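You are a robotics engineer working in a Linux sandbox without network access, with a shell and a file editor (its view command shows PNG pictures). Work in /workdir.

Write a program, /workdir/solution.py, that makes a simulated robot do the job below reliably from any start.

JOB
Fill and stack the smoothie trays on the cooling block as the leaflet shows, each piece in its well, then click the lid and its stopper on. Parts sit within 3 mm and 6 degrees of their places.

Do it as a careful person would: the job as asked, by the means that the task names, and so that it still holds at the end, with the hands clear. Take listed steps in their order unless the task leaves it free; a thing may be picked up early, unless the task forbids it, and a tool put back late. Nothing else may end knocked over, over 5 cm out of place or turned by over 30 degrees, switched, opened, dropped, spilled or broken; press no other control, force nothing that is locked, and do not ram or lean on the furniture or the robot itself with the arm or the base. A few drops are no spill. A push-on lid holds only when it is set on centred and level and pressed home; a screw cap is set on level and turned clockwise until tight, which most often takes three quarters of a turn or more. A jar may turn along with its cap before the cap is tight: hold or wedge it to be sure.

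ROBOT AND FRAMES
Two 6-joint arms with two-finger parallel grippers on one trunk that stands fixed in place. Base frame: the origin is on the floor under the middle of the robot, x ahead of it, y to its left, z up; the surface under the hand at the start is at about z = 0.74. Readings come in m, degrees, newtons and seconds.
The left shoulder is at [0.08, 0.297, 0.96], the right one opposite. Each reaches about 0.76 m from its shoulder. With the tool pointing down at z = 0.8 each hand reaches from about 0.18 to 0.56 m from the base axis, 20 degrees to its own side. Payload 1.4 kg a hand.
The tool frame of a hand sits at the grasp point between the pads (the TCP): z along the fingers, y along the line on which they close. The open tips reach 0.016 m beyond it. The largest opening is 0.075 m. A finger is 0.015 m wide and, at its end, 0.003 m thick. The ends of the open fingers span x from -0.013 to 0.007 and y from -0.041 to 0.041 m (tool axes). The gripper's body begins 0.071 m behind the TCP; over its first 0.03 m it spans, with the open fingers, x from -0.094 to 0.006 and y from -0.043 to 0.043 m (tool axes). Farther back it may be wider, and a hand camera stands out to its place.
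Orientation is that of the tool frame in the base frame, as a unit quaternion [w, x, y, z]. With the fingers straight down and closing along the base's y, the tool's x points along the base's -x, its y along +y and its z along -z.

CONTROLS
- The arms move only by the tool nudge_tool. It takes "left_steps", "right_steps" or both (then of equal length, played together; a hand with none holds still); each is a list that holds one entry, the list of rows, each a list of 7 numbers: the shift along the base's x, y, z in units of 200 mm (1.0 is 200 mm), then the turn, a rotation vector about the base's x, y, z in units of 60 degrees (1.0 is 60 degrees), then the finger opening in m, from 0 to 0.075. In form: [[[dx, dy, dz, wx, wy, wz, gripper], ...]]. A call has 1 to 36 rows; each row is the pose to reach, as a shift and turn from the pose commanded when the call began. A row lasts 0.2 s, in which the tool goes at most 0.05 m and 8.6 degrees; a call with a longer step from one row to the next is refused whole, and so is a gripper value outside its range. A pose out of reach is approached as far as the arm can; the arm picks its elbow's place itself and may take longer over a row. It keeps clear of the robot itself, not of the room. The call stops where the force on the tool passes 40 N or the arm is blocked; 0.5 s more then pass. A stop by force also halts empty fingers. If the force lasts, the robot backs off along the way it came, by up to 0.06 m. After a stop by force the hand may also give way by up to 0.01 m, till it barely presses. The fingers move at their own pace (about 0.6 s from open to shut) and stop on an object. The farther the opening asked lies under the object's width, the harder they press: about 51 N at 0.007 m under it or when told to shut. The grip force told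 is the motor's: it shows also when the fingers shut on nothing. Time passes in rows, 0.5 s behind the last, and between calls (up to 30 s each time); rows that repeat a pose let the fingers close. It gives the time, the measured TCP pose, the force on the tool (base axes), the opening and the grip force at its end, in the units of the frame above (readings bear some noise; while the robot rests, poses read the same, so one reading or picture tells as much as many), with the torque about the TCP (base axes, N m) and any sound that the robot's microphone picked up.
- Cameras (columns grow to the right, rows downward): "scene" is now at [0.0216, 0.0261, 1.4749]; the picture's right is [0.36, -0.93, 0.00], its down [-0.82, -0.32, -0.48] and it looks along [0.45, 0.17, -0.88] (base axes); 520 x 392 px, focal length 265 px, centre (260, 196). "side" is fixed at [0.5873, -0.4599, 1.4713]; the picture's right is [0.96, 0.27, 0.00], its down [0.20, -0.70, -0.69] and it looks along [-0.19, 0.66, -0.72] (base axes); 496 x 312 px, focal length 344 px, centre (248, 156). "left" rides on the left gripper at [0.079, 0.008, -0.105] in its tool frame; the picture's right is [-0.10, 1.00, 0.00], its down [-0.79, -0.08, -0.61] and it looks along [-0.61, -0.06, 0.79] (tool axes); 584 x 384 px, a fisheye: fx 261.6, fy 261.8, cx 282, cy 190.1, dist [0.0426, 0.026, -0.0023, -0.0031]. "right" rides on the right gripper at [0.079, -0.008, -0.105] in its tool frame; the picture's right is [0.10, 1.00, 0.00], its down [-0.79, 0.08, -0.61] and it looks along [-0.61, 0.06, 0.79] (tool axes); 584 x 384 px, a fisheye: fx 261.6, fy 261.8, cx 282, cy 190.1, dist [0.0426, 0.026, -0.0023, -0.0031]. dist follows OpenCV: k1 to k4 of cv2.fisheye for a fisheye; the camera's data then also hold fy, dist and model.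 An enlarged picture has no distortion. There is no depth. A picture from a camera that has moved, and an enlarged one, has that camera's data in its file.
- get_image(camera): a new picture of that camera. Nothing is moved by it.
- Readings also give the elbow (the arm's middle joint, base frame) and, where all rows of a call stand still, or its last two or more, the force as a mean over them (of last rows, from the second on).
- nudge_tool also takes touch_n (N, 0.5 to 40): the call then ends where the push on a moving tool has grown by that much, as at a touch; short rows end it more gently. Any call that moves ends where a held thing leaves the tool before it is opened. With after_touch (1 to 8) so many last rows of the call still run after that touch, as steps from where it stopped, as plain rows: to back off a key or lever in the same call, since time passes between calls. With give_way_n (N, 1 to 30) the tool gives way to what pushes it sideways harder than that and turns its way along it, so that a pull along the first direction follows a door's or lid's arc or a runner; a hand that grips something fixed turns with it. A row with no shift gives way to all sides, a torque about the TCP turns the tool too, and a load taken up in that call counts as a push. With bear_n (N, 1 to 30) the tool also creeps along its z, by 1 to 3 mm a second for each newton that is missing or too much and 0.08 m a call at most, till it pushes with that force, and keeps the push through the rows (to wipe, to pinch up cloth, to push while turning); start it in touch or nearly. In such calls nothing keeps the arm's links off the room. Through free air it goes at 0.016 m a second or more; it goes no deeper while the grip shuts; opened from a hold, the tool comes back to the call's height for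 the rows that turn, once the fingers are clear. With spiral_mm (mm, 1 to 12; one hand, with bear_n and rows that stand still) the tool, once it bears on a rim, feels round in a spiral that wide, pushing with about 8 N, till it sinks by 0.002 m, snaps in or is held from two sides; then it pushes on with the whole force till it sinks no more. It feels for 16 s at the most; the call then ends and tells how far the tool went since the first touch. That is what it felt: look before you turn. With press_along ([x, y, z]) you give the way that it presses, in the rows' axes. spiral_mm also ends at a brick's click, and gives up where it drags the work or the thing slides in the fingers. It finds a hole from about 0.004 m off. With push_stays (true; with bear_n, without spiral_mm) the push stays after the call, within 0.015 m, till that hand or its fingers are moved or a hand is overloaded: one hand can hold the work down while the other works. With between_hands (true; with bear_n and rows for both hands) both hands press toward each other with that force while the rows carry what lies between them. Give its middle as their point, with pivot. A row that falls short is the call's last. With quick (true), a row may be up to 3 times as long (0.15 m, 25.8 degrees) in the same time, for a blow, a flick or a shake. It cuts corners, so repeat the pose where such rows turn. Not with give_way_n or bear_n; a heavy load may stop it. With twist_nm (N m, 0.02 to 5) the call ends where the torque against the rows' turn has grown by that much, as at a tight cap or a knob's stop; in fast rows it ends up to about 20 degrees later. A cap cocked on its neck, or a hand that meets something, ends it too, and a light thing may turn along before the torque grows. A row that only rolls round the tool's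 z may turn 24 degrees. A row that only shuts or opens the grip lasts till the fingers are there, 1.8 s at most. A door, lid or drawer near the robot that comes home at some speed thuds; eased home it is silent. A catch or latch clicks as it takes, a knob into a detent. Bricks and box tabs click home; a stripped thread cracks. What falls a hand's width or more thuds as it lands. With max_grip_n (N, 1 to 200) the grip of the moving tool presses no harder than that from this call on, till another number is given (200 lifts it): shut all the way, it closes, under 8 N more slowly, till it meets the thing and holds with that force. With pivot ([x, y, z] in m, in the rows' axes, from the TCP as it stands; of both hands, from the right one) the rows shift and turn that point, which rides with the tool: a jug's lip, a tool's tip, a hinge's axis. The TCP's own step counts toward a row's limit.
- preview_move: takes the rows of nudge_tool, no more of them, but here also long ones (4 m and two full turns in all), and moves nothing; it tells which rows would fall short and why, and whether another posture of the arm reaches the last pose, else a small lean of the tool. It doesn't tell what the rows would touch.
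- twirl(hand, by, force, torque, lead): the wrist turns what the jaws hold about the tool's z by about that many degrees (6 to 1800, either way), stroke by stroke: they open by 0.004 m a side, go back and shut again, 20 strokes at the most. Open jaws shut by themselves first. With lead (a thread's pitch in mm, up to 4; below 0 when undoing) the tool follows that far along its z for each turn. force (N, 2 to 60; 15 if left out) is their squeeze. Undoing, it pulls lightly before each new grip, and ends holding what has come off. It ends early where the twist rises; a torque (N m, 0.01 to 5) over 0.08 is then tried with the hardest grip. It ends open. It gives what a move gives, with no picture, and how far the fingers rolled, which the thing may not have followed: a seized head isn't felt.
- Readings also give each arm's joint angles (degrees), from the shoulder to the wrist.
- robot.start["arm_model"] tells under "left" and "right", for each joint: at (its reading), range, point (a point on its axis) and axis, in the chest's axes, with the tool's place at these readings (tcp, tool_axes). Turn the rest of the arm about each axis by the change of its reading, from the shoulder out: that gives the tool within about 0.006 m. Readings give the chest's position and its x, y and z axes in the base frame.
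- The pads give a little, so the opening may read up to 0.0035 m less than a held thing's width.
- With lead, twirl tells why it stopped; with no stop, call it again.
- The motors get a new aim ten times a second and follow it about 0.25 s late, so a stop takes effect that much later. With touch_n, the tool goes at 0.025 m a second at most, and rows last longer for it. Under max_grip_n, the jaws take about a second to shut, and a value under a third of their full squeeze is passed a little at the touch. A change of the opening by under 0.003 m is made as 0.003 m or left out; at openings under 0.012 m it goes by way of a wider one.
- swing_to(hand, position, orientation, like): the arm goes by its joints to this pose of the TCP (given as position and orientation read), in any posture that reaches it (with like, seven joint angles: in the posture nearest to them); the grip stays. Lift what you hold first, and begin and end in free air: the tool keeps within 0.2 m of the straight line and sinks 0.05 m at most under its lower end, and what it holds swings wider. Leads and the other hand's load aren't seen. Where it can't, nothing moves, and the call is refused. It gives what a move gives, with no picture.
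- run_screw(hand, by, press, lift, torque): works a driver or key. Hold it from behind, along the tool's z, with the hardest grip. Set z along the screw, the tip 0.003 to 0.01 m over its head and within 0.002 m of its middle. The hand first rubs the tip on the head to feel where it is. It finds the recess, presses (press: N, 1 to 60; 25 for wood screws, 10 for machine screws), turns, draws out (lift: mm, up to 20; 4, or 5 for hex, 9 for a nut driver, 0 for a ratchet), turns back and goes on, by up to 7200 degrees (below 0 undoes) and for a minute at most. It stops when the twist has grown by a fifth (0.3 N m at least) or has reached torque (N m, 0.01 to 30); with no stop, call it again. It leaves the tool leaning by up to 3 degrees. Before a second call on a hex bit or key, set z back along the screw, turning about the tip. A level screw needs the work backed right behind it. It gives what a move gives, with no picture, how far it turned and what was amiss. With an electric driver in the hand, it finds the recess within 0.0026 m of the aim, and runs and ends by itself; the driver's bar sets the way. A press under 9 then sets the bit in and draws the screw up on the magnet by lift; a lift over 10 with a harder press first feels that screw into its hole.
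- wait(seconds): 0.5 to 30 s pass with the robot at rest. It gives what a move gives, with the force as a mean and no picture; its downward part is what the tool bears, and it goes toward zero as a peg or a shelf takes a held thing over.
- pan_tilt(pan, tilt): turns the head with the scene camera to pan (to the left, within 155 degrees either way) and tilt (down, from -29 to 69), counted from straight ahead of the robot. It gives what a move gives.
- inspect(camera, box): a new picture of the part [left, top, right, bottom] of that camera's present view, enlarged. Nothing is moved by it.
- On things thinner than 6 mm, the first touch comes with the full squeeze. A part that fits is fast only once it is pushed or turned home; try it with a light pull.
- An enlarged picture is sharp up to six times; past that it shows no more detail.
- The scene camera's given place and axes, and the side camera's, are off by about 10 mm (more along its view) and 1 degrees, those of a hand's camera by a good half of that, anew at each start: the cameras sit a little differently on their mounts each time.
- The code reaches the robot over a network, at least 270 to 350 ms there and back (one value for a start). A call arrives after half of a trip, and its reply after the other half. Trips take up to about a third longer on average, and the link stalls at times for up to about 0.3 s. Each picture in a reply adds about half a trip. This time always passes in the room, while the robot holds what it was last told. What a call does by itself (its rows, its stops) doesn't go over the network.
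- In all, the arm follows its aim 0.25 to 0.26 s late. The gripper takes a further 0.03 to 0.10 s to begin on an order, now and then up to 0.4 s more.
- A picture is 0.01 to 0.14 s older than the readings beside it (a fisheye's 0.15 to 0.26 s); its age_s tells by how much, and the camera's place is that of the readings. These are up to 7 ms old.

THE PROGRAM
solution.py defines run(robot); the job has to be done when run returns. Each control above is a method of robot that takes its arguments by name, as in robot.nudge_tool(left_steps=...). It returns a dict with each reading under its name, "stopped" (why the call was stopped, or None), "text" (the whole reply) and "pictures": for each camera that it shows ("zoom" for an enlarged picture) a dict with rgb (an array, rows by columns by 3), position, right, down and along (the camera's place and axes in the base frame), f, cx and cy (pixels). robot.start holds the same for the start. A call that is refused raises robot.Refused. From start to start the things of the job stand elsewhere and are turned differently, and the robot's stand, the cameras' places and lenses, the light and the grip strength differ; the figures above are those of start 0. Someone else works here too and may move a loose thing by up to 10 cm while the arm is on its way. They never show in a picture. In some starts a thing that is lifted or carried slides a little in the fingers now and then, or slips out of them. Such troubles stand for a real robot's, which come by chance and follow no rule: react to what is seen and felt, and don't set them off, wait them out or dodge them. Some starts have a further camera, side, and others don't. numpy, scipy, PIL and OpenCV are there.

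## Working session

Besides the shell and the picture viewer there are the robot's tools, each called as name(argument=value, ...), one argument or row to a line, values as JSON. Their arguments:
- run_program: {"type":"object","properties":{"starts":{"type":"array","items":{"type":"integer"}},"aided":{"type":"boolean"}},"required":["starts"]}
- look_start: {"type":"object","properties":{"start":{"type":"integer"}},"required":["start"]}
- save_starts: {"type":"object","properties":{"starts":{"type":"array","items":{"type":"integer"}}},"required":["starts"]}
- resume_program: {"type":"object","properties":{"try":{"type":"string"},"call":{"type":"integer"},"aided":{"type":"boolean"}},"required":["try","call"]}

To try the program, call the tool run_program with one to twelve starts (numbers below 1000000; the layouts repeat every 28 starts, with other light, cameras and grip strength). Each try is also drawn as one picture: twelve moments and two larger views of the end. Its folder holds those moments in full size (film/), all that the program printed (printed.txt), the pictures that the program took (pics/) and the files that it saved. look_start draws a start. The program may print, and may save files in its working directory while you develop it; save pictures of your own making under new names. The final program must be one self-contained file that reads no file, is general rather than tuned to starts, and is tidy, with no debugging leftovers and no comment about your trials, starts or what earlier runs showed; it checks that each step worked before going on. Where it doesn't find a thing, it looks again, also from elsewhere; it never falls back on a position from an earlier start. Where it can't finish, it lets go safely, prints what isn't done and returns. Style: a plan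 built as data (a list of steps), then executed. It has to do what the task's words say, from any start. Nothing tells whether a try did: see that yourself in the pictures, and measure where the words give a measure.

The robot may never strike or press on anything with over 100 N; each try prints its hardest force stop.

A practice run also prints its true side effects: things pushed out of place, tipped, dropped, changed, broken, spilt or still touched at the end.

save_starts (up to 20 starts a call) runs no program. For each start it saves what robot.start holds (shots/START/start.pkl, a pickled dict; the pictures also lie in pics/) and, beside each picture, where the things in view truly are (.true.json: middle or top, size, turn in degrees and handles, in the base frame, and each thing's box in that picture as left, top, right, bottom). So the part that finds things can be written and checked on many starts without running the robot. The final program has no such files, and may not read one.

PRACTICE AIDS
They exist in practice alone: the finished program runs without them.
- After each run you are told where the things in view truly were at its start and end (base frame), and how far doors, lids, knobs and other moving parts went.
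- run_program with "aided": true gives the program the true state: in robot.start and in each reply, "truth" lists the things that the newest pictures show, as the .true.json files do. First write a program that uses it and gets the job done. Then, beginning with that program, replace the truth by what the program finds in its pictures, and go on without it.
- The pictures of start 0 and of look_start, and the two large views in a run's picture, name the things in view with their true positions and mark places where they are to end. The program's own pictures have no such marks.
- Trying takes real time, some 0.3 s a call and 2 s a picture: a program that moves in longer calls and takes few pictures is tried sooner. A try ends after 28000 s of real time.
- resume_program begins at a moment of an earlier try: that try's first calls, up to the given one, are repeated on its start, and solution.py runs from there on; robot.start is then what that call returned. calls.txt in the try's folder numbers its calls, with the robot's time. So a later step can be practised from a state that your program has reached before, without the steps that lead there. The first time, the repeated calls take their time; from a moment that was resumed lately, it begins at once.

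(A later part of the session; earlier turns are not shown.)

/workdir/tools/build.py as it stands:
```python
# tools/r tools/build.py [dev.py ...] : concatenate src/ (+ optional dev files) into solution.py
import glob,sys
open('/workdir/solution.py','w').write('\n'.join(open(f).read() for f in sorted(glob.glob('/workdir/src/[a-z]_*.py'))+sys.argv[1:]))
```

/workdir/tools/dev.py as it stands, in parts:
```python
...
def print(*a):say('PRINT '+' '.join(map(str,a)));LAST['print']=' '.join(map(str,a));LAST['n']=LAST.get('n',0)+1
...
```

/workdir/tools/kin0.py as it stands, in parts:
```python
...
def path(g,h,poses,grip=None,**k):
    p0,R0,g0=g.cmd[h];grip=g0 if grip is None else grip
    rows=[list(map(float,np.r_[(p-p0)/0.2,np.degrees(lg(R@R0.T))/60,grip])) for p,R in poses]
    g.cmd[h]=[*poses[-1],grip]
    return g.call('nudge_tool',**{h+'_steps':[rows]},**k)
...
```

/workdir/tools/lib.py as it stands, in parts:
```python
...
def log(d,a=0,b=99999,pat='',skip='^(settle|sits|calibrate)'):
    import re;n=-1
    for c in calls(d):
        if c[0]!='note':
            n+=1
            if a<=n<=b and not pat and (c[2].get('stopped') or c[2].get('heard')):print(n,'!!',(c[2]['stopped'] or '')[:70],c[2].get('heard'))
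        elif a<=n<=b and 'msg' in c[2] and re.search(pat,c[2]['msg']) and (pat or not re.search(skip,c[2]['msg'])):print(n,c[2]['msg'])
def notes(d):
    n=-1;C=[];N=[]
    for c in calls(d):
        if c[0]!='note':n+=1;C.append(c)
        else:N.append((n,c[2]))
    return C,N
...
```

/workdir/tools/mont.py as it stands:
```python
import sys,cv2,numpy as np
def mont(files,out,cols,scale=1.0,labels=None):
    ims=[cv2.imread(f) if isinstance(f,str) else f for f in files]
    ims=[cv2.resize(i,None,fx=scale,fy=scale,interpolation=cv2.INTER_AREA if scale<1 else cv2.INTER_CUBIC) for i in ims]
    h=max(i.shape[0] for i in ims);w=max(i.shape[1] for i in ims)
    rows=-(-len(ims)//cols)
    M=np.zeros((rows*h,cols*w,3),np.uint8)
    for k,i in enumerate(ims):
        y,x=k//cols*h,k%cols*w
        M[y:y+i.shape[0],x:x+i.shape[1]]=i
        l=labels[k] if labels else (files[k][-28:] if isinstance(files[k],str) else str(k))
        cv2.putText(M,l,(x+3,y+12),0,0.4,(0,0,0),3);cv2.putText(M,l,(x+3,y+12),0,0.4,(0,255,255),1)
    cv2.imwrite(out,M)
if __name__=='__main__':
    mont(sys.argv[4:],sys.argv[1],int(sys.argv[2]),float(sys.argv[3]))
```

```bash
cd /workdir; tools/r tools/build.py; wc solution.py; cp solution.py solution_059.py; grep -n "SIDE\b" solution.py | head; grep -n -i "truth\|open(\|pickle\|debug\|trial\|TODO" solution.py | grep -v "todo" | head -20; cat src/e_arm.py
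```

```text
  2140  13159 111460 solution.py
573:AZIMUTH, SHOULDER, ELBOW, WRIST, SIDE, ROLL = range(6)
578:SHOULDER_OUT, UPPER_ARM, FOREARM, WRIST_LINK, HAND_LINK, TCP_ASIDE = 0.02, 0.264, 0.25224, 0.074, 0.1663, 0.044
590:    return frame((swing @ reach[..., None])[..., 0] + axes @ [TCP_ASIDE, 0, HAND_LINK], axes)
596:    x, y, z = np.moveaxis(poses[..., :3, 3] - axes @ [TCP_ASIDE, 0, HAND_LINK], -1, 0)
1345:    wrist = lathe([(0.032, -0.11), (0.035, -0.16), (0.05, -0.2)], 8) - TCP_ASIDE * X
905:    def open(self, opening):
1828:            arm.open(grasp.opening)
1878:        grasp.arm.open(grasp.opening)
2005:                arm.open(arm.shut_from)

# ---------------------------------------------------------------- cameras and arms

NO_GRIP, LIGHT_GRIP, UNLIMITED = 0.35, 1.4, 200
LEAST_STROKE = 0.003


class Camera:
    """Takes enlarged pictures of given places."""

    def __init__(self, robot, name):
        self.robot, self.name, self.lens = robot, name, robot.start["pictures"][name]
        self.fisheye, self.cast = self.lens.get("model") == "fisheye", np.array([-0.055, 0.04])

    def pixels(self, local):
        lens, off_axis = self.lens, norm(local[:, :2], axis=1, keepdims=True) + 1e-9
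        angle = np.arctan2(off_axis, local[:, 2:]).clip(0, 1.4)
        if self.fisheye:
            radius = angle * (1 + sum(k * angle ** (2 * n + 2) for n, k in enumerate(lens["dist"])))
        else:
            radius = np.tan(angle)
        return local[:, :2] / off_axis * radius * lens["f"] + [lens["cx"], lens["cy"]]

    def enlarge(self, pose, window):
        return View(self.robot.inspect(camera=self.name, box=[int(v) for v in window])["pictures"]["zoom"], pose, self.cast)

    def look(self, pose, points):
        """A picture that shows some points; of a fisheye's field only the middle enlarges well."""
        size = np.array(self.lens["rgb"].shape[1::-1])
        span = np.minimum(size, size.min() - 8) if self.fisheye else size
        low, high = (size - span) / 2, (size + span) / 2
        pixels = self.pixels(transform(inv(pose), points)).clip(low, high)
        half = np.clip((np.ptp(pixels, axis=0) / span).max(), size[0] / span[0] / 6, 1) * span / 2
        middle = np.clip((pixels.min(0) + pixels.max(0)) / 2, low + half, high - half)
        return self.enlarge(pose, [*(middle - half), *(middle + half)])


class Arm:
    """One arm: moves in joint space against the joints' friction, and knows where its hand and camera are."""

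    DROOP = np.array([0, -0.18, -0.12, 0, 0, 0]) * DEG
    BACKLASH = np.array([0.18, 0.09, 0, 0, 0.08, 0.05]) * DEG
    STIFFNESS = np.array([80, 80, 80, 10, 10, 10])
    PARKED = {"left": np.array([110, 5, 100, 75, 0, 0]) * DEG, "right": np.array([-100, 5, 100, 75, 0, 0]) * DEG}

    def __init__(self, robot, side):
        self.robot, self.side, self.camera = robot, side, Camera(robot, side)
        self.links, self.clicked = np.zeros(6), False
        self.read(robot.start)
        self.aim, self.anchored, self.opening, self.shut_from = self.motors, False, WIDEST, None
        self.calibration = Calibration(ARM_BASES[side], inv(self.reading) @ camera_pose(self.camera.lens))

    def read(self, reply):
        w, *xyz = reply[f"{self.side}_orientation"]
        self.reading = frame(reply[f"{self.side}_position"], Rotation.from_quat([*xyz, w]).as_matrix())
        angles = self.angles = list(reply[f"{self.side}_joint angles"])
        mirror = 1 if self.side == "left" else -1
        self.motors = np.array([-mirror * angles[0], angles[1], angles[3], angles[4],
                                mirror * (angles[5] - 90), -mirror * angles[6]]) * DEG
        self.links = np.clip(self.links, self.motors - self.BACKLASH, self.motors + self.BACKLASH)
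        self.gap, self.grip_force = reply[f"{self.side}_finger_gap"], reply[f"{self.side}_finger_force"]
        self.clicked |= any(sound in str(reply.get("heard")) for sound in ("snap", "click"))
        return reply

    @staticmethod
    def friction(joints):
        """How far each joint's aim has to lead it; the shoulder's share grows with its load."""
        load = np.sin(joints[..., SHOULDER, None]).clip(0) * (np.arange(6) == SHOULDER)
        return (np.array([0.34, 0.75, 0.80, 0.73, 0.72, 0.69]) + 1.0 * load) * DEG

    @property
    def tool(self):
        return self.calibration.tool(self.links)

    def look(self, points):
        view = self.camera.look(self.calibration.camera(self.links), points)
        fingers = view.cover(finger_solids(self.gap) + [PALM], self.tool)
        view.hidden = ndimage.binary_dilation(fingers, iterations=int(0.0008 * view.scale(self.tool[:3, 3])) + 2)
        return view

    def find_mount(self):
        """Find where the camera sits on the hand from the outline of the fingers."""
        view = self.camera.enlarge(self.calibration.mount, (182, 90, 382, 290))
        fingers = Shape("dark", 0.05, finger_solids(self.gap, FINGER[:3]), roughness=0.00025)
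        starts = frame(np.vstack([0 * X, 0.008 * np.eye(3), -0.008 * np.eye(3)]))
        found = max((fit([view], fingers, start, freedom(0.008, 0.6, 0.6), 0.016) for start in starts), key=support_of)
        self.calibration.mount = inv(found.pose) @ self.calibration.mount

    def anchor(self):
        """Command the present pose outright, so that the commanded pose is known again."""
        pose = frame(ARM_BASES[self.side]) @ forward(self.motors)
        x, y, z, w = Rotation.from_matrix(pose[:3, :3]).as_quat().tolist()
        reply = self.robot.swing_to(hand=self.side, position=pose[:3, 3].tolist(), orientation=[w, x, y, z], like=self.angles)
        self.aim, self.anchored = self.motors, not reply["stopped"]
        self.read(reply)

    def back_off(self):
        """After a stop, lift the hand off whatever it met and anchor it anew."""
        homeward = unit((ARM_BASES[self.side] - self.reading[:3, 3]) * [1, 1, 0])
        for shift in (0.025 * Z, 0.025 * (Z + homeward), 0.025 * (Z - homeward)):
            if not self.anchored:
                self.nudge(np.outer([0.3, 0.7, 1, 1], shift), np.zeros((4, 3)))
                with suppress(self.robot.Refused):
                    self.anchor()

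    def nudge(self, shifts, spins, **options):
        rows = np.c_[np.divide(shifts, 0.2), np.divide(spins, 60 * DEG), [self.opening] * len(shifts)]
        return self.read(self.robot.nudge_tool(**{f"{self.side}_steps": [rows.tolist()]}, **options))

    def send(self, aims, hold=4, **options):
        """Command a run of joint aims, split into rows of allowed length, and let the arm come to rest."""
        rows = [self.aim]
        for aim in np.clip(aims, LOWEST - SPARE, HIGHEST + SPARE):
            shift, spin = difference(forward(aim), forward(rows[-1]))
            rows += list(np.linspace(rows[-1], aim, int(max(norm(shift) / 0.048, norm(spin) / (8.3 * DEG))) + 2)[1:])
        rows = np.array(rows[1:] + rows[-1:] * hold)
        for first in range(0, len(rows), 36):
            batch = rows[first:first + 36]
            reply = self.nudge(*difference(forward(batch), forward(self.aim)), **options)
            self.aim = batch[-1]
            if reply["stopped"] or "out of reach" in reply["text"]:
                self.anchored = False
                raise Setback(f"the {self.side} arm did not get there: {reply['stopped'] or 'out of reach'}")
        return reply

    def rest(self, hold=1, **options):
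        """Aim every joint at where it stands, so that it neither pushes nor creeps."""
        return self.send([self.motors + self.DROOP if self.anchored else self.aim], hold, **options)

    def follow(self, path, **options):
        """Run through joint waypoints, each joint led by its friction and the slower wrist joints a row ahead."""
        path = np.vstack([self.motors, path])
        ahead = np.vstack([path[1:], path[-1]])
        heading = ahead - np.vstack([path[0], path[:-1]])
        aims = np.hstack([path[:, :WRIST], ahead[:, WRIST:]])
        lead = self.friction(path) * np.tanh(heading / (0.03 * DEG))
        lead[:2, SHOULDER] *= 1.3
        return self.send(aims + self.DROOP + lead, **options)

    def without_shoulder(self, joints, target, point, radius=0.02):
        """Joint angles that bring a point of the tool to its target while the jerky shoulder stays, if it can."""
        joints, free = joints.copy(), np.arange(6) != SHOULDER
        for _ in range(3):
            poses = self.calibration.tool(joints + 1e-5 * np.eye(7, 6, -1))
            errors = np.hstack(difference(poses @ frame(point), target @ frame(point))) * [1, 1, 1, 0.025, 0.025, radius]
            joints[free] -= np.linalg.lstsq((errors[1:] - errors[0])[free].T / 1e-5, errors[0], rcond=None)[0]
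        if (joints != joints.clip(LOWEST - SPARE, HIGHEST + SPARE))[[ELBOW, WRIST]].any():
            joints = self.calibration.joints(target)
        return joints.clip(LOWEST - SPARE + DEG, HIGHEST + SPARE - DEG)

    def settle(self, target, point, tolerance, rounds, radius=0.02):
        """Creep, joint by joint, until a point of the tool is within tolerance of its target. Returns the miss."""
        lead = self.friction(self.motors)
        for attempt in range(rounds + 1):
            wanted = self.without_shoulder(self.links, target, point, radius)
            poses = self.calibration.tool(np.vstack([self.links + np.diag(wanted - self.links), wanted]))
            errors = np.hstack(difference(poses @ frame(point), self.tool @ frame(point)))
            *misses, miss = norm(errors * [1, 1, 0.6, 0.02, 0.02, radius], axis=1)
            if miss < tolerance or attempt == rounds:
                return miss
            way = np.sign(wanted - self.links) * (np.array(misses) >= min(0.55 * tolerance, max(misses)))
            goal = np.where(way, wanted + way * self.BACKLASH, self.motors)
            shares = np.linspace(0, 1, int(miss / 0.0015) + 2)[1:, None]
            shares = np.where(np.arange(6) < WRIST, shares, np.minimum(shares + shares[0], 1))
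            self.send(self.motors + shares * (goal - self.motors) + way * lead + self.DROOP)
            lead = np.clip(lead + 0.35 * way * (goal - self.motors), 0, 3 * self.friction(goal))

    def glide(self, path, pace, **options):
        """Follow a fine path at the given metres per row, starting and ending gently."""
        path = np.vstack([self.motors, path])
        shifts, spins = difference(forward(path[1:]), forward(path[:-1]))
        rows = np.r_[0, np.cumsum(np.maximum(norm(shifts, axis=1) / pace, norm(spins, axis=1) / (7 * DEG)) + 1e-9)]
        count = int(rows[-1] + 2.5)
        speeds = np.minimum(np.minimum(np.arange(count), np.arange(count)[::-1]) * 0.4 + 0.3, 1)
        marks = np.cumsum(speeds) / speeds.sum() * rows[-1]
        return self.follow(np.transpose([np.interp(marks, rows, angles) for angles in path.T]), **options)

    def rise(self, height):
        """Lift the fingertips straight up by a little."""
        self.glide([self.without_shoulder(self.motors, moved(self.tool, height * Z), TIPS)], 0.004, hold=1)

    def poise(self, target, point, height):
        """Go to a height over the target, with the shoulder already where the target needs it."""
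        joints = self.without_shoulder(self.calibration.joints(target), moved(target, height * Z), point)
        self.glide([joints], 0.007)

    def drift(self, point, depth):
        """How far a point of the tool goes sideways as the shoulder alone lets it down by some depth."""
        way = transform(forward(self.motors + 1e-5 * np.eye(6)[SHOULDER]), point) - transform(forward(self.motors), point)
        return way * [1, 1, 0] * depth / -way[2]

    def dip(self):
        """Sink by about a centimetre on the shoulder's arc, which keeps the hand's aim better than a straight path."""
        start = self.motors + self.DROOP + self.friction(self.motors) * np.eye(6)[SHOULDER]
        self.send(np.linspace(start, start + 2 * DEG * np.eye(6)[SHOULDER], 7), hold=2)

    def push(self, joints, point, force):
        """Aim past some joint angles by as much as the soft joints yield to a force through a point of the tool."""
        places = (forward(joints + 1e-5 * np.eye(7, 6, -1)) @ frame(point))[:, :3, 3]
        torques = (places[1:] - places[0]) / 1e-5 @ force
        self.send(np.linspace(self.aim, joints + self.DROOP + torques / self.STIFFNESS, 6)[1:], hold=3)

    def press(self, target, point):
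        """Push straight down at the target, harder and harder, till something clicks; then ease off."""
        joints = self.calibration.joints(target)
        for force in (8, 14, 20, 26, 32, 37):
            if not self.clicked:
                self.push(joints, point, -force * Z)
        self.push(joints, point, 0 * Z)

    def set_fingers(self, opening, force=UNLIMITED):
        self.opening = opening
        self.send([self.aim], hold=2 if opening else 9, max_grip_n=force)

    def open(self, opening):
        self.opening, self.shut_from = opening, None
        self.rest(hold=3, max_grip_n=UNLIMITED)

    def shut(self, force, width):
        """Shut the fingers with some force or, without one, as gently as soft food of that width needs."""
        self.shut_from = self.opening
        self.rest()
        if force:
            self.set_fingers(0.0, force)
        else:
            self.pinch(width - 0.001)

    def pinch(self, gap):
        """Close to a gap by the fingers' least stroke, and to ever smaller ones till they press.

        Less than that stroke is asked for, so that no way is left over which would set off another, crushing one.
        """
        for attempt in range(8):
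            if attempt:
                self.set_fingers(gap + LEAST_STROKE + 0.005)
            self.set_fingers(gap + LEAST_STROKE)
            start = self.gap
            for share in (0.67, 0.8, 0.93):
                if start - self.gap < 0.001:
                    self.set_fingers(start - share * LEAST_STROKE)
            if self.grip_force > LIGHT_GRIP:
                break
            gap -= 0.0006 if self.grip_force > NO_GRIP else 0.001
```

```bash
cd /workdir; tools/r <<'E'
from t19 import *
import inspect
print(inspect.signature(log), inspect.signature(notes), inspect.signature(at))
E
cat runs/058_start482/printed.txt | cut -c1-220 | sed -n 1,60p
```

```text
(d, a=0, b=99999, pat='', skip='^(settle|sits|calibrate)') (d) (d, n)
cpu 82 prints 5 All steps are done.
```

```bash
cd /workdir; tools/r <<'E'
from t19 import *
log('runs/058_start482',70,135)
print('-----')
log('runs/058_start547',955,1040)
E
```

```text
Traceback (most recent call last):
  File "<stdin>", line 2, in <module>
  File "/workdir/tools/lib.py", line 98, in log
    for c in calls(d):
             ~~~~~^^^
  File "/workdir/tools/lib.py", line 57, in calls
    f=open((d if d[0]=='/' else '/workdir/runs/'+d)+'/calls.pkl','rb');L=[]
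FileNotFoundError: [Errno 2] No such file or directory: '/workdir/runs/runs/058_start482/calls.pkl'
```

```bash
cd /workdir; tools/r <<'E' | cut -c1-200
from t19 import *
log('058_start482',74,125)
print('-----')
log('058_start547',955,1030)
E
```

```text
80 shut gap 5.3 force 59.4
82 PRINT yellow tray on the block: the fingers did not close on the yellow tray
91 survey b ban6 apr3 dat5 nut3 sto1 yel1 gre1 pin1 blo1 lid1
91 === yellow tray on the block
91 choose left yellow tray at [458.3 501.4 786.0] yaw 89 tilt 0.1 cost 0.9 w 0.003 lean 0 on 0.1
94 sight yellow sup 0.75 d [-0.0 0.6 0.8 -0.2 -0.3 -0.0]
94 approach left yellow tray at [458.3 502.0 786.7] yaw 89 tilt 0.4 cost 0.9 w 0.003 lean 0 on 0.1
98 shut gap 5.3 force 59.4
100 PRINT yellow tray on the block: the fingers did not close on the yellow tray
109 survey b ban6 apr3 dat4 nut5 sto1 yel1 gre1 pin1 blo1 lid1
109 === yellow tray on the block
109 choose left yellow tray at [458.6 501.4 786.3] yaw 89 tilt 0.1 cost 1.0 w 0.003 lean 0 on 0.1
112 sight yellow sup 0.73 d [0.1 -0.0 -0.0 -0.4 -0.2 -0.1]
112 approach left yellow tray at [458.8 501.4 786.3] yaw 89 tilt 0.4 cost 1.4 w 0.003 lean 7 on 0.1
118 shut gap 5.5 force 60.0
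120 PRINT yellow tray on the block: the fingers did not close on the yellow tray
-----
956 lowered h -1.0 miss 1.1 off [-1.4 0.6 -0.8 -0.4 -0.5 0.2]
957 lowered h -1.0 miss 1.7 off [-1.6 1.0 -1.0 -0.3 -0.1 0.1]
958 push [-1.5 -1.7 -0.0] moved [-4.8 -5.9 2.1 -1.2 0.7 -0.6]
959 push [-1.0 -1.0 -6.0] moved [-2.2 -3.0 -0.7 -1.2 0.8 -0.1]
960 push [-0.0 -0.0 -8.0] moved [0.8 0.9 -0.7 -0.1 0.0 0.2]
961 push [-0.0 -0.0 -14.0] moved [-0.3 0.2 -2.0 0.0 0.1 0.0]
962 push [-0.0 -0.0 -20.0] moved [0.0 0.0 0.0 -0.0 -0.0 0.0]
963 push [-0.0 -0.0 -26.0] moved [-0.3 0.2 -1.5 0.1 0.2 0.0]
964 push [-0.0 -0.0 -32.0] moved [-2.3 1.2 -5.7 0.4 0.8 0.0]
965 push [-0.0 -0.0 -37.0] moved [-0.6 0.3 -1.2 0.1 0.2 0.0]
966 push [0.0 0.0 0.0] moved [4.3 -1.9 9.4 -0.8 -1.3 0.1]
966 press False calls 7
967 PRINT lid on the pink tray: the lid did not click
970 survey b/y/g/p ban1 apr2 dat2 sto1 pin1 hol1
970 === lid on the pink tray
972 carried to [460.4 100.3 866.7] yaw -178 tilt 0.2 lean 14
973 check_hold grey sup 0.78 d [-0.3 0.6 0.1 -0.6 0.4 -0.1]
974 watch_hold grey sup 0.57 d [-0.6 -1.2 -0.0 -0.5 0.0 -0.3]
974 nest pink sup 0.81 d [-0.1 -0.5 0.0 -0.0 0.0 -0.0]
977 lowered h 10.0 miss 1.7 off [-1.4 1.0 9.2 0.1 0.4 0.0]
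978 check_hold grey sup 0.69 d [-0.8 1.0 0.2 -0.5 -0.2 -0.2]
979 watch_hold grey sup 0.63 d [-0.1 -1.0 -0.0 -0.3 -1.1 -0.3]
980 lowered h -1.0 miss 0.7 off [-0.8 0.5 -1.2 -0.5 -0.8 0.1]
981 lowered h -1.0 miss 1.5 off [0.5 0.2 1.8 -0.5 -0.7 -0.1]
982 push [-1.5 -1.7 -0.0] moved [-4.8 -6.4 2.2 -1.3 0.8 -0.6]
983 push [-1.0 -1.0 -6.0] moved [-4.2 -3.6 -4.0 -1.1 1.5 -0.0]
984 push [-0.0 -0.0 -8.0] moved [0.5 1.5 -1.5 0.1 0.2 0.2]
985 push [-0.0 -0.0 -14.0] moved [0.4 -0.2 0.0 -0.0 -0.1 -0.0]
986 push [-0.0 -0.0 -20.0] moved [-0.3 0.2 -1.5 0.1 0.2 0.0]
987 push [-0.0 -0.0 -26.0] moved [-1.1 0.6 -1.6 0.1 0.3 0.0]
988 push [-0.0 -0.0 -32.0] moved [-1.9 1.0 -5.6 0.4 0.8 0.0]
989 push [-0.0 -0.0 -37.0] moved [0.0 0.0 0.0 -0.0 -0.0 -0.0]
990 push [0.0 0.0 0.0] moved [5.4 0.7 8.7 -0.8 -1.2 0.5]
990 press False calls 7
991 PRINT lid on the pink tray: the lid did not click
994 survey b/y/g/p ban1 apr2 dat2 sto1 pin1 hol1
994 === lid on the pink tray
996 carried to [460.4 100.3 866.7] yaw -178 tilt 0.2 lean 13
997 check_hold grey sup 0.77 d [-0.7 0.8 0.3 -0.6 0.1 -0.1]
998 watch_hold grey sup 0.58 d [-0.8 -2.2 -0.0 -0.6 -0.0 -0.4]
998 nest pink sup 0.67 d [0.3 -0.7 -0.0 -0.0 -0.0 -0.0]
1001 lowered h 10.0 miss 1.2 off [0.1 0.7 11.3 0.1 -0.3 -0.2]
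1002 check_hold grey sup 0.76 d [-1.2 2.0 0.3 -0.5 -0.1 -0.3]
1003 watch_hold grey sup 0.56 d [-0.3 -0.9 -0.0 -0.4 -0.5 -0.1]
1006 lowered h -1.0 miss 0.9 off [-0.8 0.8 0.1 -0.4 -0.8 0.1]
1007 lowered h -1.0 miss 0.8 off [0.2 0.5 -0.7 0.1 -0.0 -0.1]
1008 push [-1.7 1.5 0.0] moved [-9.1 5.3 3.5 1.1 1.9 -0.2]
1009 push [-1.0 1.0 -6.0] moved [-2.1 4.7 -1.7 1.8 0.2 0.0]
1010 push [-0.0 -0.0 -8.0] moved [-0.1 -0.8 -0.7 0.0 0.0 -0.1]
1011 push [-0.0 -0.0 -14.0] moved [-0.1 0.1 -0.7 0.0 0.1 0.0]
1012 push [-0.0 -0.0 -20.0] moved [0.0 0.4 -0.7 0.1 0.0 0.0]
1013 push [-0.0 -0.0 -26.0] moved [-0.2 0.1 -1.0 0.1 0.2 0.0]
1014 push [-0.0 -0.0 -32.0] moved [-2.2 1.5 -5.6 0.5 0.8 0.0]
1015 push [-0.0 -0.0 -37.0] moved [-0.2 0.1 -0.7 0.0 0.1 0.0]
1016 push [0.0 0.0 0.0] moved [4.1 -2.2 9.2 -0.6 -1.1 0.1]
1016 press False calls 7
1017 PRINT lid on the pink tray: the lid did not click
1020 survey b/y/g/p ban1 apr2 dat2 sto1 pin1 hol1
1020 === lid on the pink tray
1022 carried to [519.0 296.0 757.0] yaw 165 tilt 0.0 lean 13
1023 check_hold grey sup 0.81 d [-0.6 0.8 0.1 -0.6 0.3 -0.0]
1025 lowered h 2.0 miss 1.5 off [-1.3 0.1 1.1 0.1 0.3 0.2]
```

```bash
cd /workdir; tools/r <<'E' | cut -c1-200
from t19 import *
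log('058_start482',68,80,skip='^$')
log('058_start482',121,160)
print('-----')
log('058_start547',925,957)
log('058_start547',1030,1085)
E
```

```text
68 survey b ban6 apr3 dat4 nut4 sto1 yel1 gre1 pin1 blo1 lid1
68 === yellow tray on the block
68 choose left yellow tray at [459.7 501.6 786.2] yaw 89 tilt 0.1 cost 0.5 w 0.003 lean 0 on 0.1
71 sight yellow sup 0.70 d [-0.0 0.8 0.0 -0.1 -0.2 0.1]
71 approach left yellow tray at [459.7 502.5 786.3] yaw 89 tilt 0.2 cost 0.5 w 0.003 lean 0 on 0.1
73 settle 1 calls miss 2.0/2.5 off [-0.5 -1.8 -1.1 -1.1 1.3 -0.6]
76 settle 3 calls miss 2.0/1.0 off [-1.9 0.2 -0.8 0.4 -0.2 -0.4]
78 settle 2 calls miss 2.3/1.0 off [-2.1 -0.8 -1.1 0.3 -0.1 -0.5]
80 shut gap 5.3 force 59.4
129 survey b ban6 apr3 dat5 nut5 sto1 yel1 gre1 pin1 blo1 lid1
129 === yellow tray on the block
129 choose left yellow tray at [460.1 501.7 785.8] yaw 89 tilt 0.1 cost 1.0 w 0.003 lean 0 on 0.1
132 sight yellow sup 0.67 d [-0.6 0.2 1.2 0.1 0.0 -0.0]
132 approach left yellow tray at [459.5 501.9 786.9] yaw 89 tilt 0.2 cost 1.0 w 0.003 lean 0 on 0.1
138 shut gap 2.5 force 60.4
140 check_hold yellow sup 0.70 d [-0.8 -0.1 -0.1 0.3 0.1 0.2]
142 carried to [342.1 122.4 801.6] yaw 9 tilt 0.3 lean 0
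143 check_hold yellow sup 0.64 d [-0.2 0.2 0.6 -0.1 -0.5 -0.1]
144 watch_hold yellow sup 0.15 d [0.7 -0.4 -0.2 -0.4 -0.0 -0.1]
144 nest blue sup 0.54 d [-2.9 -0.6 -0.0 -0.0 -0.0 0.2]
146 lowered h 10.0 miss 1.9 off [-1.3 0.2 8.6 0.4 0.6 0.0]
147 check_hold yellow sup 0.65 d [0.0 -0.1 -0.1 0.0 0.1 0.0]
148 watch_hold yellow sup 0.11 d [0.2 0.1 -0.6 0.3 0.2 -0.1]
152 lowered h 1.0 miss 1.7 off [-1.8 0.7 1.1 -0.7 -0.2 0.0]
153 lowered h 1.0 miss 1.8 off [-1.3 0.6 -0.2 0.1 0.4 0.1]
154 push [-1.8 1.3 0.0] moved [-1.0 1.0 0.4 0.2 0.2 0.0]
155 push [-1.1 0.8 -6.0] moved [-0.0 -0.3 -4.0 1.3 1.2 -0.1]
156 push [0.0 0.0 0.0] moved [0.7 -0.7 0.5 0.0 -0.0 0.0]
158 lowered h 1.0 miss 0.4 off [-0.3 0.0 0.8 -0.2 -0.0 -0.1]
-----
925 lowered h 2.0 miss 0.8 off [-0.7 -0.0 2.4 -0.4 0.7 -0.1]
933 survey b/y/g/p ban1 apr2 dat2 sto1 pin1 lid1 hol1
933 === lid on the pink tray
933 choose left lid at [373.2 -125.1 757.0] yaw 105 tilt 0.1 cost 2.9 w 0.038 lean 15 on 1.1
937 sight grey sup 0.94 d [1.0 1.8 -0.9 0.1 -0.2 0.2]
937 approach left lid at [374.3 -123.3 756.1] yaw 105 tilt 0.3 cost 2.9 w 0.038 lean 15 on 1.1
942 shut gap 36.2 force 44.3
944 check_hold grey sup 0.84 d [-0.5 0.1 -0.5 0.2 -0.1 0.1]
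946 carried to [460.4 100.3 866.7] yaw -178 tilt 0.2 lean 15
947 check_hold grey sup 0.77 d [-0.1 -0.2 0.2 -0.2 0.0 0.0]
948 watch_hold grey sup 0.61 d [0.6 0.2 -0.0 -0.5 -0.0 -0.1]
948 nest pink sup 0.47 d [-0.1 0.4 -0.0 -0.0 0.0 0.3]
950 lowered h 10.0 miss 1.9 off [-1.5 -0.2 7.6 0.2 0.6 0.0]
951 check_hold grey sup 0.71 d [0.7 0.0 -0.2 -0.5 -0.1 0.1]
952 watch_hold grey sup 0.64 d [0.1 -0.6 -0.0 -0.2 -1.4 -0.4]
956 lowered h -1.0 miss 1.1 off [-1.4 0.6 -0.8 -0.4 -0.5 0.2]
957 lowered h -1.0 miss 1.7 off [-1.6 1.0 -1.0 -0.3 -0.1 0.1]
1034 survey b/y/g/p ban1 apr2 dat2 sto1 pin1 lid1 hol1
1034 === lid on the pink tray
1034 choose left lid at [516.7 296.3 757.0] yaw 165 tilt 0.0 cost 1.6 w 0.038 lean 15 on 0.9
1037 sight grey sup 0.90 d [0.7 1.0 -0.3 0.2 0.0 0.2]
1037 approach left lid at [517.4 297.4 756.7] yaw 165 tilt 0.2 cost 1.6 w 0.038 lean 15 on 0.9
1042 shut gap 36.2 force 44.7
1044 check_hold grey sup 0.83 d [-1.1 -0.2 0.1 0.1 0.4 -0.0]
1046 carried to [460.2 100.6 866.5] yaw -178 tilt 0.1 lean 15
1047 check_hold grey sup 0.77 d [-0.1 -0.0 0.1 0.1 0.0 0.1]
1048 watch_hold grey sup 0.57 d [-0.0 -2.4 -0.0 -0.3 -0.3 -0.2]
1048 nest pink sup 0.55 d [-0.0 0.1 0.0 -0.0 0.0 0.0]
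1050 lowered h 10.0 miss 1.8 off [-0.5 1.1 9.4 0.4 0.7 0.1]
1051 check_hold grey sup 0.73 d [0.6 2.4 -0.1 -0.2 0.3 -0.2]
1052 watch_hold grey sup 0.56 d [-0.1 -0.2 -0.0 -0.1 0.1 0.1]
1056 lowered h -1.0 miss 1.1 off [-0.2 0.6 -1.4 0.3 0.5 0.1]
1057 lowered h -1.0 miss 4.1 off [-3.1 -2.3 -1.3 -0.0 0.5 -0.3]
1058 push [1.5 1.7 0.0] moved [1.0 1.4 0.5 0.2 -0.2 0.2]
1059 push [1.0 1.0 -6.0] moved [3.6 3.2 -4.7 2.7 -2.0 0.1]
1060 push [-0.0 -0.0 -8.0] moved [-1.3 -1.1 -1.2 0.0 0.1 -0.2]
1061 push [-0.0 -0.0 -14.0] moved [-0.4 0.1 -0.0 0.0 0.1 0.1]
1062 !!  snap
1062 push [-0.0 -0.0 -20.0] moved [0.2 -0.1 -1.4 -0.0 -0.1 -0.0]
1063 push [0.0 0.0 0.0] moved [0.7 -0.3 1.4 -0.1 -0.2 -0.0]
1063 press True calls 4
1072 survey b/y/g/p/l sto1 lid1 hol1
1072 === stopper on the lid
1072 choose right stopper at [518.1 -304.3 756.3] yaw 146 tilt 0.0 cost 5.4 w 0.014 lean 0 on None
1076 resting stopper sup 0.84 [520.3 -305.6 756.2] yaw 151 tilt 0.0 floors [0.750]
1076 approach right stopper at [520.3 -305.6 756.2] yaw 151 tilt 0.0 cost 5.7 w 0.014 lean 0 on None
1081 shut gap 13.0 force 45.5
1083 check_hold blue sup 0.96 d [-0.7 -0.0 0.5 -0.0 -0.2 0.1]
1085 carried to [364.0 -88.0 756.3] yaw 120 tilt 0.0 lean 0
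```

```bash
cd /workdir; cat tools/t19.py | head -60; grep -n "^def " tools/lib.py; cat tools/dev.py | head -80
```

```text
from lib import *
from types import SimpleNamespace as NS
def world(st):
    room=object.__new__(Room);room.__dict__.update({k:v for k,v in st['room'].items() if k!='table_edge'});room.phantoms=[];room.relays=st['room'].get('relays',st['room'].get('half_righted',[]));room.things=[Thing(*t) for t in st['things']];arms=[]
    for side,v in zip(ARM_BASES,st['arms']):c=Calibration(ARM_BASES[side],v[2]);c.values=v[0];arms.append(NS(side=side,calibration=c))
    return room,arms
if __name__=='__main__':
 for d in sys.argv[1:]:
  C,N=notes(d)
  for n,k in N:
    if 'state' in k:st=k['state']
    if k.get('msg','').startswith('===') :s0=st
    if k.get('who')=='resting':last=k
    if (k.get('msg','').startswith('approach') or 'within reach' in k.get('msg','')) and 'tray' not in k['msg'].split(' at ')[0].split(':')[-1] and tilt_of(last['pose'])>TOPPLED:
        room,arms=world(s0);th=min(room.all(last['kind']),key=lambda t:norm(t.place-last['pose'][:3,3]));th.pose=room.top_up(last['pose']);out=''
        for it in range(4):
            g=min((best_grasp(a,Terrain(room,th),th,None,[]) for a in arms),key=lambda g:g.cost);room.things.remove(th)
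            P,c=relay_poses(g,room);c=c+pose_costs(g.arm,Terrain(room),P@g.hold,g.opening);p=P[c.argmin()]
            out+=f' {np.arccos(th.pose[2,2])/DEG:.0f} [{g.arm.side[0]} w{g.width*1e3:.0f} c{g.cost:.0f} l{tilt_of(g.pose)/DEG:.0f} -> ({p[0,3]:.2f},{p[1,3]:.2f}) c{c.min():.0f} l{tilt_of(p@g.hold)/DEG:.0f}]';th.pose=p;room.things.append(th)
            if tilt_of(p)<45*DEG:break
        print(d[9:],n,th.kind,out,round(tilt_of(p)/DEG))
def at(d,n):
    C,N=notes(d);return (C,N,*world([k['state'] for m,k in N if 'state' in k and m<=n][-1]))
def lastpic(C,n,cam):return max(i for i in range(n+1) if C[i][0]=='inspect' and C[i][1]['camera']==cam)
def why(room,arms,th,top=6):
    import lib
    T=Terrain(room,th);taken,held,w,c=holds(th,0,0);P=th.pose@taken
    for a in arms:
        J=a.calibration.joints(P);m=joint_margin(J);ok=np.where(m>-3*DEG)[0];R=[]
        for i in ok:
            cr=T.crowding(P[i:i+1],hand_points(w[i]+GRIPS[th.kind].opening))[0]
            rd=transform(a.calibration.base@forward(J[i]),np.vstack([PALM,HAND_CAMERA]));op=(rd[:,::2]-[PLATE_EDGE,PLATE_TOP]).max(-1).min()
            R.append((cr+25*((.024-op).clip(0)/.016)**2+c[i]+10*(m[i]<0),cr,op*1e3,w[i]*1e3,c[i],tilt_of(P[i])/DEG,*J[i]/DEG))
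        print(a.side,len(ok));print(np.array(sorted(R)[:top]).round(0))
def track(d,a,b,zmin=.8):
    C,N=notes(d);prev={}
    for n in range(a,min(b,len(C))):
        out=[]
        for i,t in enumerate(C[n][2].get('truth') or []):
            key=(i,t['name']);v=(*np.round(np.array(t['centre'])*1e3).astype(int).tolist(),int(t['yaw']),int(t['tilt']))
            if t['centre'][2]>zmin and prev.get(key)!=v and (key in prev or t['size'][0]>.1):out.append(f"{t['name'].split()[0][:4]}{i}{v}".replace(' ',''))
            prev[key]=v
        if out:print(n,*out)
def grips(d,a,b):
    C,N=notes(d);out=[]
    for n in range(a,b+1):
        c=C[n]
        if c[0]=='nudge_tool':h='left' if 'left_steps' in c[1] else 'right';o=f"{c[1][h+'_steps'][0][-1][-1]*1e3:.1f}"
        elif c[0]=='swing_to':h=c[1]['hand'];o='SW'
        else:continue
        out.append(f"{n}:{o}>{c[2][h+'_finger_gap']*1e3:.1f}/{c[2][h+'_finger_force']}"+('!' if c[2]['stopped'] else ''))
    print(d[9:],*out)
def lastshut(d,n):
    C,N=notes(d);return max(m for m,k in N if m<=n and k.get('msg','').startswith('shut'))
def gseq(d,a=0,b=9999,k=150):
    C,N=notes(d);out=[];t=0;prev=None
    for n,c in enumerate(C):
        if c[0]=='nudge_tool' and a<=n<=b:
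            h='left' if 'left_steps' in c[1] else 'right';r=c[1][h+'_steps'][0];key=(h,r[-1][-1],c[2][h+'_finger_gap'])
            if key!=prev or 'max_grip_n' in c[1] or c[2]['stopped']:out.append(f"{'['+str(c[1]['max_grip_n'])+']' if 'max_grip_n' in c[1] else ''}{r[-1][-1]*1e3:.1f}>{c[2][h+'_finger_gap']*1e3:.1f}"+(f"/{c[2][h+'_finger_force']}" if c[2][h+'_finger_force']>.25 else '')+'!'*bool(c[2]['stopped']))
6:def draw(view,shape,pose,im=None,col=(255,255,255)):
11:def crop(im,uv,r,size=240):
13:def toolT(r,h):
15:def survey_logs():
23:def edge_pixels(v,sh,pose,reach=.001):
27:def sdist(v,solids,pose,u):
34:def dif(a,b): return np.concatenate(difference(a,b))*MD
36:def plot(series,xr,yr,dx,dy,size=(420,280)):
43:def bundle(solids,d,colour,items,fr,sd=3,its=4):
56:def calls(d):
61:def unpack(r):
71:def qof(r,h):
73:def show(d,a=0,b=9999):
85:def pics(d,ns,cols=4,scale=.7,out='v/a.png'):
88:def lags(d,h='left',a=0,b=9999):
96:def log(d,a=0,b=99999,pat='',skip='^(settle|sits|calibrate)'):
103:def notes(d):
109:def viewof(C,n,pose,cast):return View(unpack(C[n][2])['pictures']['zoom'],pose,cast)
111:def fitpic(C,n,k,size=None):
113:def fitpics(sel,cols=4,scale=.6):
120:def moves(d,thr=.004):
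135:def head(d,k=75):

# ---- development tracing (never part of the final file)
import sys as _sys
_MD=np.r_[[1e3]*3,[1/DEG]*3]
def _f(v,k=1):return '['+' '.join(f'{x:.{k}f}' for x in np.ravel(v))+']'
def _d(a,b):return _f(np.concatenate(difference(a,b))*_MD)
def _p(p):return f'{_f(p[:3,3]*1e3)} yaw {yaw_of(p)/DEG:.0f} tilt {np.arccos(np.clip(p[2,2],-1,1))/DEG:.1f}'
def say(msg,**k):Rec.me.note('log',msg=msg,cpu=time.process_time(),**k)
def _wrap(cls,name,after=None,before=None):
    f=getattr(cls,name)
    def g(s,*a,**k):
        b=before(s,*a,**k) if before else None
        r=f(s,*a,**k)
        if after:after(s,r,b,*a,**k)
        return r
    setattr(cls,name,g)
_fit=fit;LAST={}
def fit(views,shape,start,*a,**k):
    r=_fit(views,shape,start,*a,**k);who=_sys._getframe(1).f_code.co_name;LAST[who]=(r,start)
    if who in('sight','check_hold','watch_hold','nest','calibrate','sight_hole'):say(f'{who} {shape.colour} sup {r.support:.2f} d {_d(r.pose,start)}',who=who,view=(views[0].pose,views[0].cast),start=start,pose=r.pose,colour=shape.colour,sup=r.support)
    return r
_rp=resting_pose
def resting_pose(views,thing,floors,*a,**k):
    r=_rp(views,thing,floors,*a,**k);say(f'resting {thing.kind} sup {r.support:.2f} {_p(r.pose)} floors {_f(floors,3)}',who='resting',views=[(v.pose,v.cast,v.n) for v in views],start=thing.pose.copy(),pose=r.pose,kind=thing.kind,floors=floors,sup=r.support);return r
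_wrap(Camera,'enlarge',lambda s,r,b,*a:setattr(r,'n',Rec.me.n))
def state(w):
    r=w.room;g=w.held
    return dict(arms=[(a.calibration.values,a.calibration.covariance,a.calibration.mount,a.camera.cast,a.aim,a.links,a.opening) for a in w.arms],room={k:v for k,v in r.__dict__.items() if k in('stacked','board','table_edge','misalignment','head','relays')},cast=r.camera.cast,things=[(t.kind,t.pose,t.support) for t in r.things],clicked=w.clicked,step=w.step and tuple(w.step),held=g and (g.arm.side,g.thing.kind,g.thing.pose,g.pose,g.hold,g.width,g.onward))
def _survey(w,r,b):say('survey '+'/'.join(k[0] for k in w.room.stacked)+' '+' '.join(f'{k[:3]}{len(w.room.all(k))}' for k in BODIES if w.room.all(k)),state=state(w),who='survey',stack_view=w.room.stack_view.n)
_wrap(Worker,'survey',_survey)
_wrap(Worker,'attempt',before=lambda w,plan,todo:say(f'=== {describe(todo[0])}',state=state(w),step=tuple(todo[0])))
def _g(g):return f'{g.arm.side} {g.thing.kind} at {_p(g.thing.pose)} cost {g.cost:.1f} w {g.width} lean {tilt_of(g.pose)/DEG:.0f} on {g.onward and round(g.onward,1)}'
_wrap(Worker,'choose',lambda w,g,b,*a:say('choose '+_g(g)))
_wrap(Worker,'approach',lambda w,g,b,*a:say('approach '+_g(g)))
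_wrap(Worker,'carry',lambda w,r,b,*a:say(f'carried to {_p(r)} lean {tilt_of(r@w.held.hold)/DEG:.0f}',state=state(w),goal=r))
_wrap(Worker,'lower',lambda w,r,b,goal,h,*a,**k:say(f'lowered h {h*1e3:.1f} miss {r*1e3:.1f} off {_d(w.held.arm.tool@inv(w.held.hold),goal)}',state=state(w),goal=goal))
_wrap(Arm,'settle',lambda s,r,b,t,p,tol,*a,**k:say(f'settle {Rec.me.n-b} calls miss {r*1e3:.1f}/{tol*1e3:.1f} off {_d(s.tool@frame(p),t@frame(p))}',who='settle',calls=Rec.me.n-b,miss=r,tol=tol),lambda *a,**k:Rec.me.n)
_wrap(Arm,'shut',lambda s,r,b,*a:say(f'shut gap {s.gap*1e3:.1f} force {s.grip_force}'))
_n=nested
def nested(t,b):r=_n(t,b);say(f'nested {r} {t.kind} d {_d(t.pose,b.pose@frame(RISE[t.kind]*Z))}');return r
_wrap(Arm,'press',lambda s,r,b,*a:say(f'press {s.clicked} calls {Rec.me.n-b}'),lambda *a:Rec.me.n)
def _sits(s,r,b,kind,seat,*a):
    f=LAST.pop('fits',None)
    if f:say(f'sits {kind} {r} sup {f[0].support:.2f} d {_d(f[0].pose,seat)}',who='sits',kind=kind,seat=seat,pose=f[0].pose,sup=f[0].support,ok=r,quiet=1)
_wrap(Room,'sits',_sits)
_print=print
def print(*a):say('PRINT '+' '.join(map(str,a)));LAST['print']=' '.join(map(str,a));LAST['n']=LAST.get('n',0)+1
def restore(robot,d,call):
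    """Rebuild a Worker from the last state note at or before a call of an earlier try."""
    f=open(f'/workdir/runs/{d}/calls.pkl','rb');n=-1;first=None
    while n<=call:
        try:c=pickle.load(f)
        except EOFError:break
        first=first or c[2]
        if c[0]!='note':n+=1
        elif 'state' in c[2]:note=c[2]
    st=note['state'];robot.start=dict(robot.start,pictures={k:{**p,'rgb':cv2.imdecode(p['rgb'],1)} for k,p in first['pictures'].items()})
    w=Worker(robot);w.ready=True;w.step=st.get('step') and Step(*st['step']);w.clicked=st['clicked'];w.room.__dict__.update(st['room']);w.room.camera.cast=st['cast'];w.room.things=[Thing(*t) for t in st['things']]
    for a,v in zip(w.arms,st['arms']):a.calibration.values,a.calibration.covariance,a.calibration.mount,a.camera.cast,a.aim,a.links,a.opening=v;a.anchored=True
    if st['held']:side,kind,tp,*rest=st['held'];w.held=Grasp(0,w.arms[side=='right'],Thing(kind,tp),*rest)
    return w,note
_run=run
def run(robot):
    robot=Rec(robot)
    try:(globals().get('experiment') or _run)(robot)
    except Exception:print(traceback.format_exc()[-900:])
    _print('cpu',round(time.process_time()),'prints',LAST.get('n'),LAST.get('print','')[:70])
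_wrap(Arm,'push',lambda s,r,b,j,p,F:say(f'push {_f(F)} moved {_d(s.tool@frame(p),b@frame(p))}'),lambda s,*a:s.tool)
```

```bash
cd /workdir; tools/r <<'E' | cut -c1-220
from t19 import *
d='058_start547'
C,N=notes(d)
for n,k in N:
    if 944<=n<=1064 and k.get('who') in('watch_hold','nest'):
        T={t['name']:t for t in C[n][2].get('truth') or []}
        lid=[t for t in T.values() if 'lid' in t['name']];pk=[t for t in T.values() if 'pink' in t['name']]
        print(n,k['who'],(k['pose'][:3,3]*1e3).round(1),'| lid',[((np.array(t['centre'])*1e3).round(1),t['tilt'],t['yaw'],t['size']) for t in lid],'pink',[((np.array(t['centre'])*1e3).round(1),t['yaw']) for t in pk])
d='058_start482'
C,N=notes(d)
for n in range(72,84):
    r=C[n][2];print(n,C[n][0],r.get('left_position'),r.get('left_finger_gap'),r.get('left_finger_force'),r.get('left_contact_force'),r.get('left_torque'))
for n in range(133,141):
    r=C[n][2];print(n,C[n][0],r.get('left_position'),r.get('left_finger_gap'),r.get('left_finger_force'),r.get('left_contact_force'),r.get('left_torque'))
E
```

```text
948 watch_hold [458.1  98.4 900.1] | lid [] pink [(array([456., 103., 845.]), -178.0)]
948 nest [460.4 100.7 862.7] | lid [] pink [(array([456., 103., 845.]), -178.0)]
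952 watch_hold [462.  102.9 880. ] | lid [] pink [(array([456., 103., 845.]), -178.0)]
974 watch_hold [460.5  97.3 905.8] | lid [] pink [(array([456., 103., 845.]), -178.0)]
974 nest [460.3  99.8 862.7] | lid [] pink [(array([456., 103., 845.]), -178.0)]
979 watch_hold [462.9 105.1 881.8] | lid [] pink [(array([456., 103., 845.]), -178.0)]
998 watch_hold [460.1  97.2 905.8] | lid [] pink [(array([456., 103., 845.]), -178.0)]
998 nest [460.7  99.6 862.7] | lid [] pink [(array([456., 103., 845.]), -178.0)]
1003 watch_hold [464.7  98.9 883.7] | lid [] pink [(array([456., 103., 845.]), -178.0)]
1048 watch_hold [456.   96.1 897. ] | lid [] pink [(array([455., 103., 845.]), -178.0)]
1048 nest [460.2 100.7 862.5] | lid [] pink [(array([455., 103., 845.]), -178.0)]
1052 watch_hold [456.  100.2 881.5] | lid [] pink [(array([455., 103., 845.]), -178.0)]
72 nudge_tool [0.3898, 0.5095, 0.8022] 0.0219 0.0 [-3.1, -2.9, 0.1] [0.01, 0.04, 0.04]
73 nudge_tool [0.3895, 0.5106, 0.7984] 0.0219 0.0 [3.3, 1.2, 0.7] [-0.04, 0.02, 0.01]
74 nudge_tool [0.3879, 0.5107, 0.7815] 0.0219 0.2 [1.3, 1.9, 0.1] [-0.06, 0.04, -0.02]
75 nudge_tool [0.3883, 0.5102, 0.7812] 0.0219 0.0 [-1.5, 0.9, -1.4] [-0.03, -0.01, 0.02]
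76 nudge_tool [0.3889, 0.5096, 0.7818] 0.0219 0.0 [-1.3, -1.0, -1.2] [0.0, 0.02, 0.01]
77 nudge_tool [0.3905, 0.511, 0.7828] 0.0219 0.1 [-2.4, -1.3, -0.2] [0.02, -0.04, 0.0]
78 nudge_tool [0.3884, 0.51, 0.7814] 0.0219 0.0 [0.5, 1.2, -0.2] [0.01, -0.02, -0.02]
79 nudge_tool [0.3881, 0.5101, 0.7815] 0.0219 0.0 [-0.1, -0.5, -0.6] [0.02, -0.01, -0.02]
80 nudge_tool [0.3879, 0.5104, 0.7815] 0.0053 59.4 [0.8, -0.3, -0.8] [-0.04, 0.03, 0.0]
81 nudge_tool [0.3879, 0.5104, 0.7815] 0.0224 0.1 [1.6, 0.4, -0.7] [0.03, 0.03, 0.01]
82 nudge_tool [0.3889, 0.5103, 0.8016] 0.0224 0.0 [-1.8, -1.1, -1.0] [0.03, -0.04, 0.01]
83 nudge_tool [-0.0269, 0.5373, 0.9764] 0.0224 0.0 [0.2, 2.9, 1.1] [0.03, 0.03, 0.02]
133 nudge_tool [0.4518, 0.4185, 0.802] 0.0224 0.1 [-3.6, -1.2, 0.5] [-0.02, -0.03, -0.03]
134 nudge_tool [0.4497, 0.4186, 0.7802] 0.0224 0.1 [2.2, 0.1, 0.2] [-0.02, 0.03, -0.01]
135 nudge_tool [0.4491, 0.4178, 0.7804] 0.0224 0.2 [-2.0, -1.6, -0.3] [-0.02, -0.03, 0.02]
136 nudge_tool [0.4503, 0.4177, 0.7809] 0.0224 0.0 [-1.1, -0.7, -1.9] [0.02, 0.02, 0.0]
137 nudge_tool [0.4505, 0.4173, 0.7808] 0.0224 0.0 [0.8, 0.3, -0.3] [0.02, 0.0, -0.02]
138 nudge_tool [0.4505, 0.4175, 0.7808] 0.0025 60.4 [-1.0, -0.6, 0.0] [-0.07, 0.04, 0.0]
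139 nudge_tool [0.4504, 0.4171, 0.8006] 0.0025 59.9 [-2.8, 0.3, -1.2] [-0.06, -0.03, 0.0]
140 inspect None None None None None
```

```bash
cd /workdir; tools/r <<'E' | cut -c1-260
from t19 import *
import glob,os
for d in sorted(glob.glob('runs/05[78]_*')):
    d=os.path.basename(d);C,N=notes(d);out=[];last=''
    for n,k in N:
        m=k.get('msg','')
        if m.startswith('approach'):last=m
        if m.startswith('shut') and ' tray ' in last:out.append(last.split()[2][0]+m.split()[2]+'/'+m.split()[4][:2])
    lid=[(n,k['msg'].split('moved ')[1]) for n,k in N if k.get('msg','').startswith('push [') and k['msg'].split(']')[0].endswith('0.0') and abs(float(k['msg'][6:].split()[0]))>.5]
    print(d,*out,'|',*[str(round(float(np.hypot(*map(float,v[1:].split()[:2]))),1)) for n,v in lid],'|',[k['msg'].split()[1][0] for n,k in N if k.get('msg','').startswith('press')])
E
```

```text
057_start473 y2.4/59 g2.4/59 p2.4/58 | 4.6 2.8 1.8 4.8 | ['T', 'T']
057_start474 y2.5/45 g2.5/52 p2.5/52 | 2.6 4.1 3.1 2.5 | ['T', 'T']
057_start475 y2.6/50 g2.6/50 p2.6/49 | 0.7 1.6 1.6 1.8 | ['T', 'T']
057_start476 y2.6/43 g2.6/43 p2.4/50 p2.4/51 | 0.8 2.8 1.1 5.4 | ['T', 'T']
057_start477 y2.5/59 g2.3/60 p2.3/59 | 1.5 2.0 2.6 3.0 | ['T', 'T']
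057_start478 y2.4/55 g2.4/56 p2.4/55 | 1.7 2.0 2.6 3.9 | ['T', 'T']
057_start479 y2.4/54 g2.4/54 p2.4/54 | 0.6 2.1 4.2 1.5 | ['T', 'T']
057_start480 y2.5/51 g2.5/52 p2.5/51 | 2.6 2.3 2.5 3.1 | ['T', 'T']
057_start481 y2.3/56 g2.7/43 p2.3/56 | 0.9 2.3 2.7 4.8 | ['T', 'T']
057_start482 y2.5/60 g2.5/60 | 2.8 3.3 | []
057_start483 y2.4/51 g2.4/51 p2.4/52 | 0.6 2.9 3.4 1.0 | ['T', 'T']
057_start484 y2.6/54 g2.6/55 p2.6/54 p2.6/55 | 1.9 2.1 2.5 6.0 | ['T', 'T']
058_start482 y5.3/59 y5.3/59 y5.5/60 y2.5/60 g2.5/60 p2.5/59 | 1.4 4.0 3.8 2.3 | ['T', 'T']
058_start541 y2.4/58 g2.4/58 p2.4/57 | 1.2 2.7 4.0 3.4 | ['T', 'T']
058_start542 y2.6/55 g2.6/54 p2.6/42 | 2.1 1.8 3.7 3.7 | ['T', 'T']
058_start543 y2.3/57 g2.3/57 p2.3/57 | 0.9 2.8 2.6 2.8 | ['T', 'T']
058_start544 y2.6/58 g2.3/58 p2.6/58 | 2.1 3.5 2.8 2.1 | ['T', 'T']
058_start545 y2.5/54 g2.5/54 p2.7/41 | 1.2 4.0 1.9 8.8 | ['T', 'T']
058_start546 y2.4/53 g2.6/42 p2.6/44 | 2.1 3.1 3.7 3.5 | ['T', 'T']
058_start547 y2.6/42 g2.5/51 p2.6/45 | 2.0 2.1 2.6 7.6 8.0 10.5 1.7 | ['F', 'F', 'F', 'T', 'T']
058_start548 y2.4/52 g2.4/51 p2.4/52 | 2.7 2.6 2.6 4.8 5.8 | ['F', 'T', 'T']
058_start549 y2.4/44 g2.4/51 p2.4/51 | 2.7 5.3 2.4 0.4 | ['T', 'T']
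058_start550 y2.6/49 g2.6/49 p2.6/50 | 1.2 1.7 3.6 5.2 | ['T', 'T']
058_start551 y2.5/58 g2.5/57 p2.5/58 | 1.3 1.9 2.5 2.0 | ['T', 'T']
```

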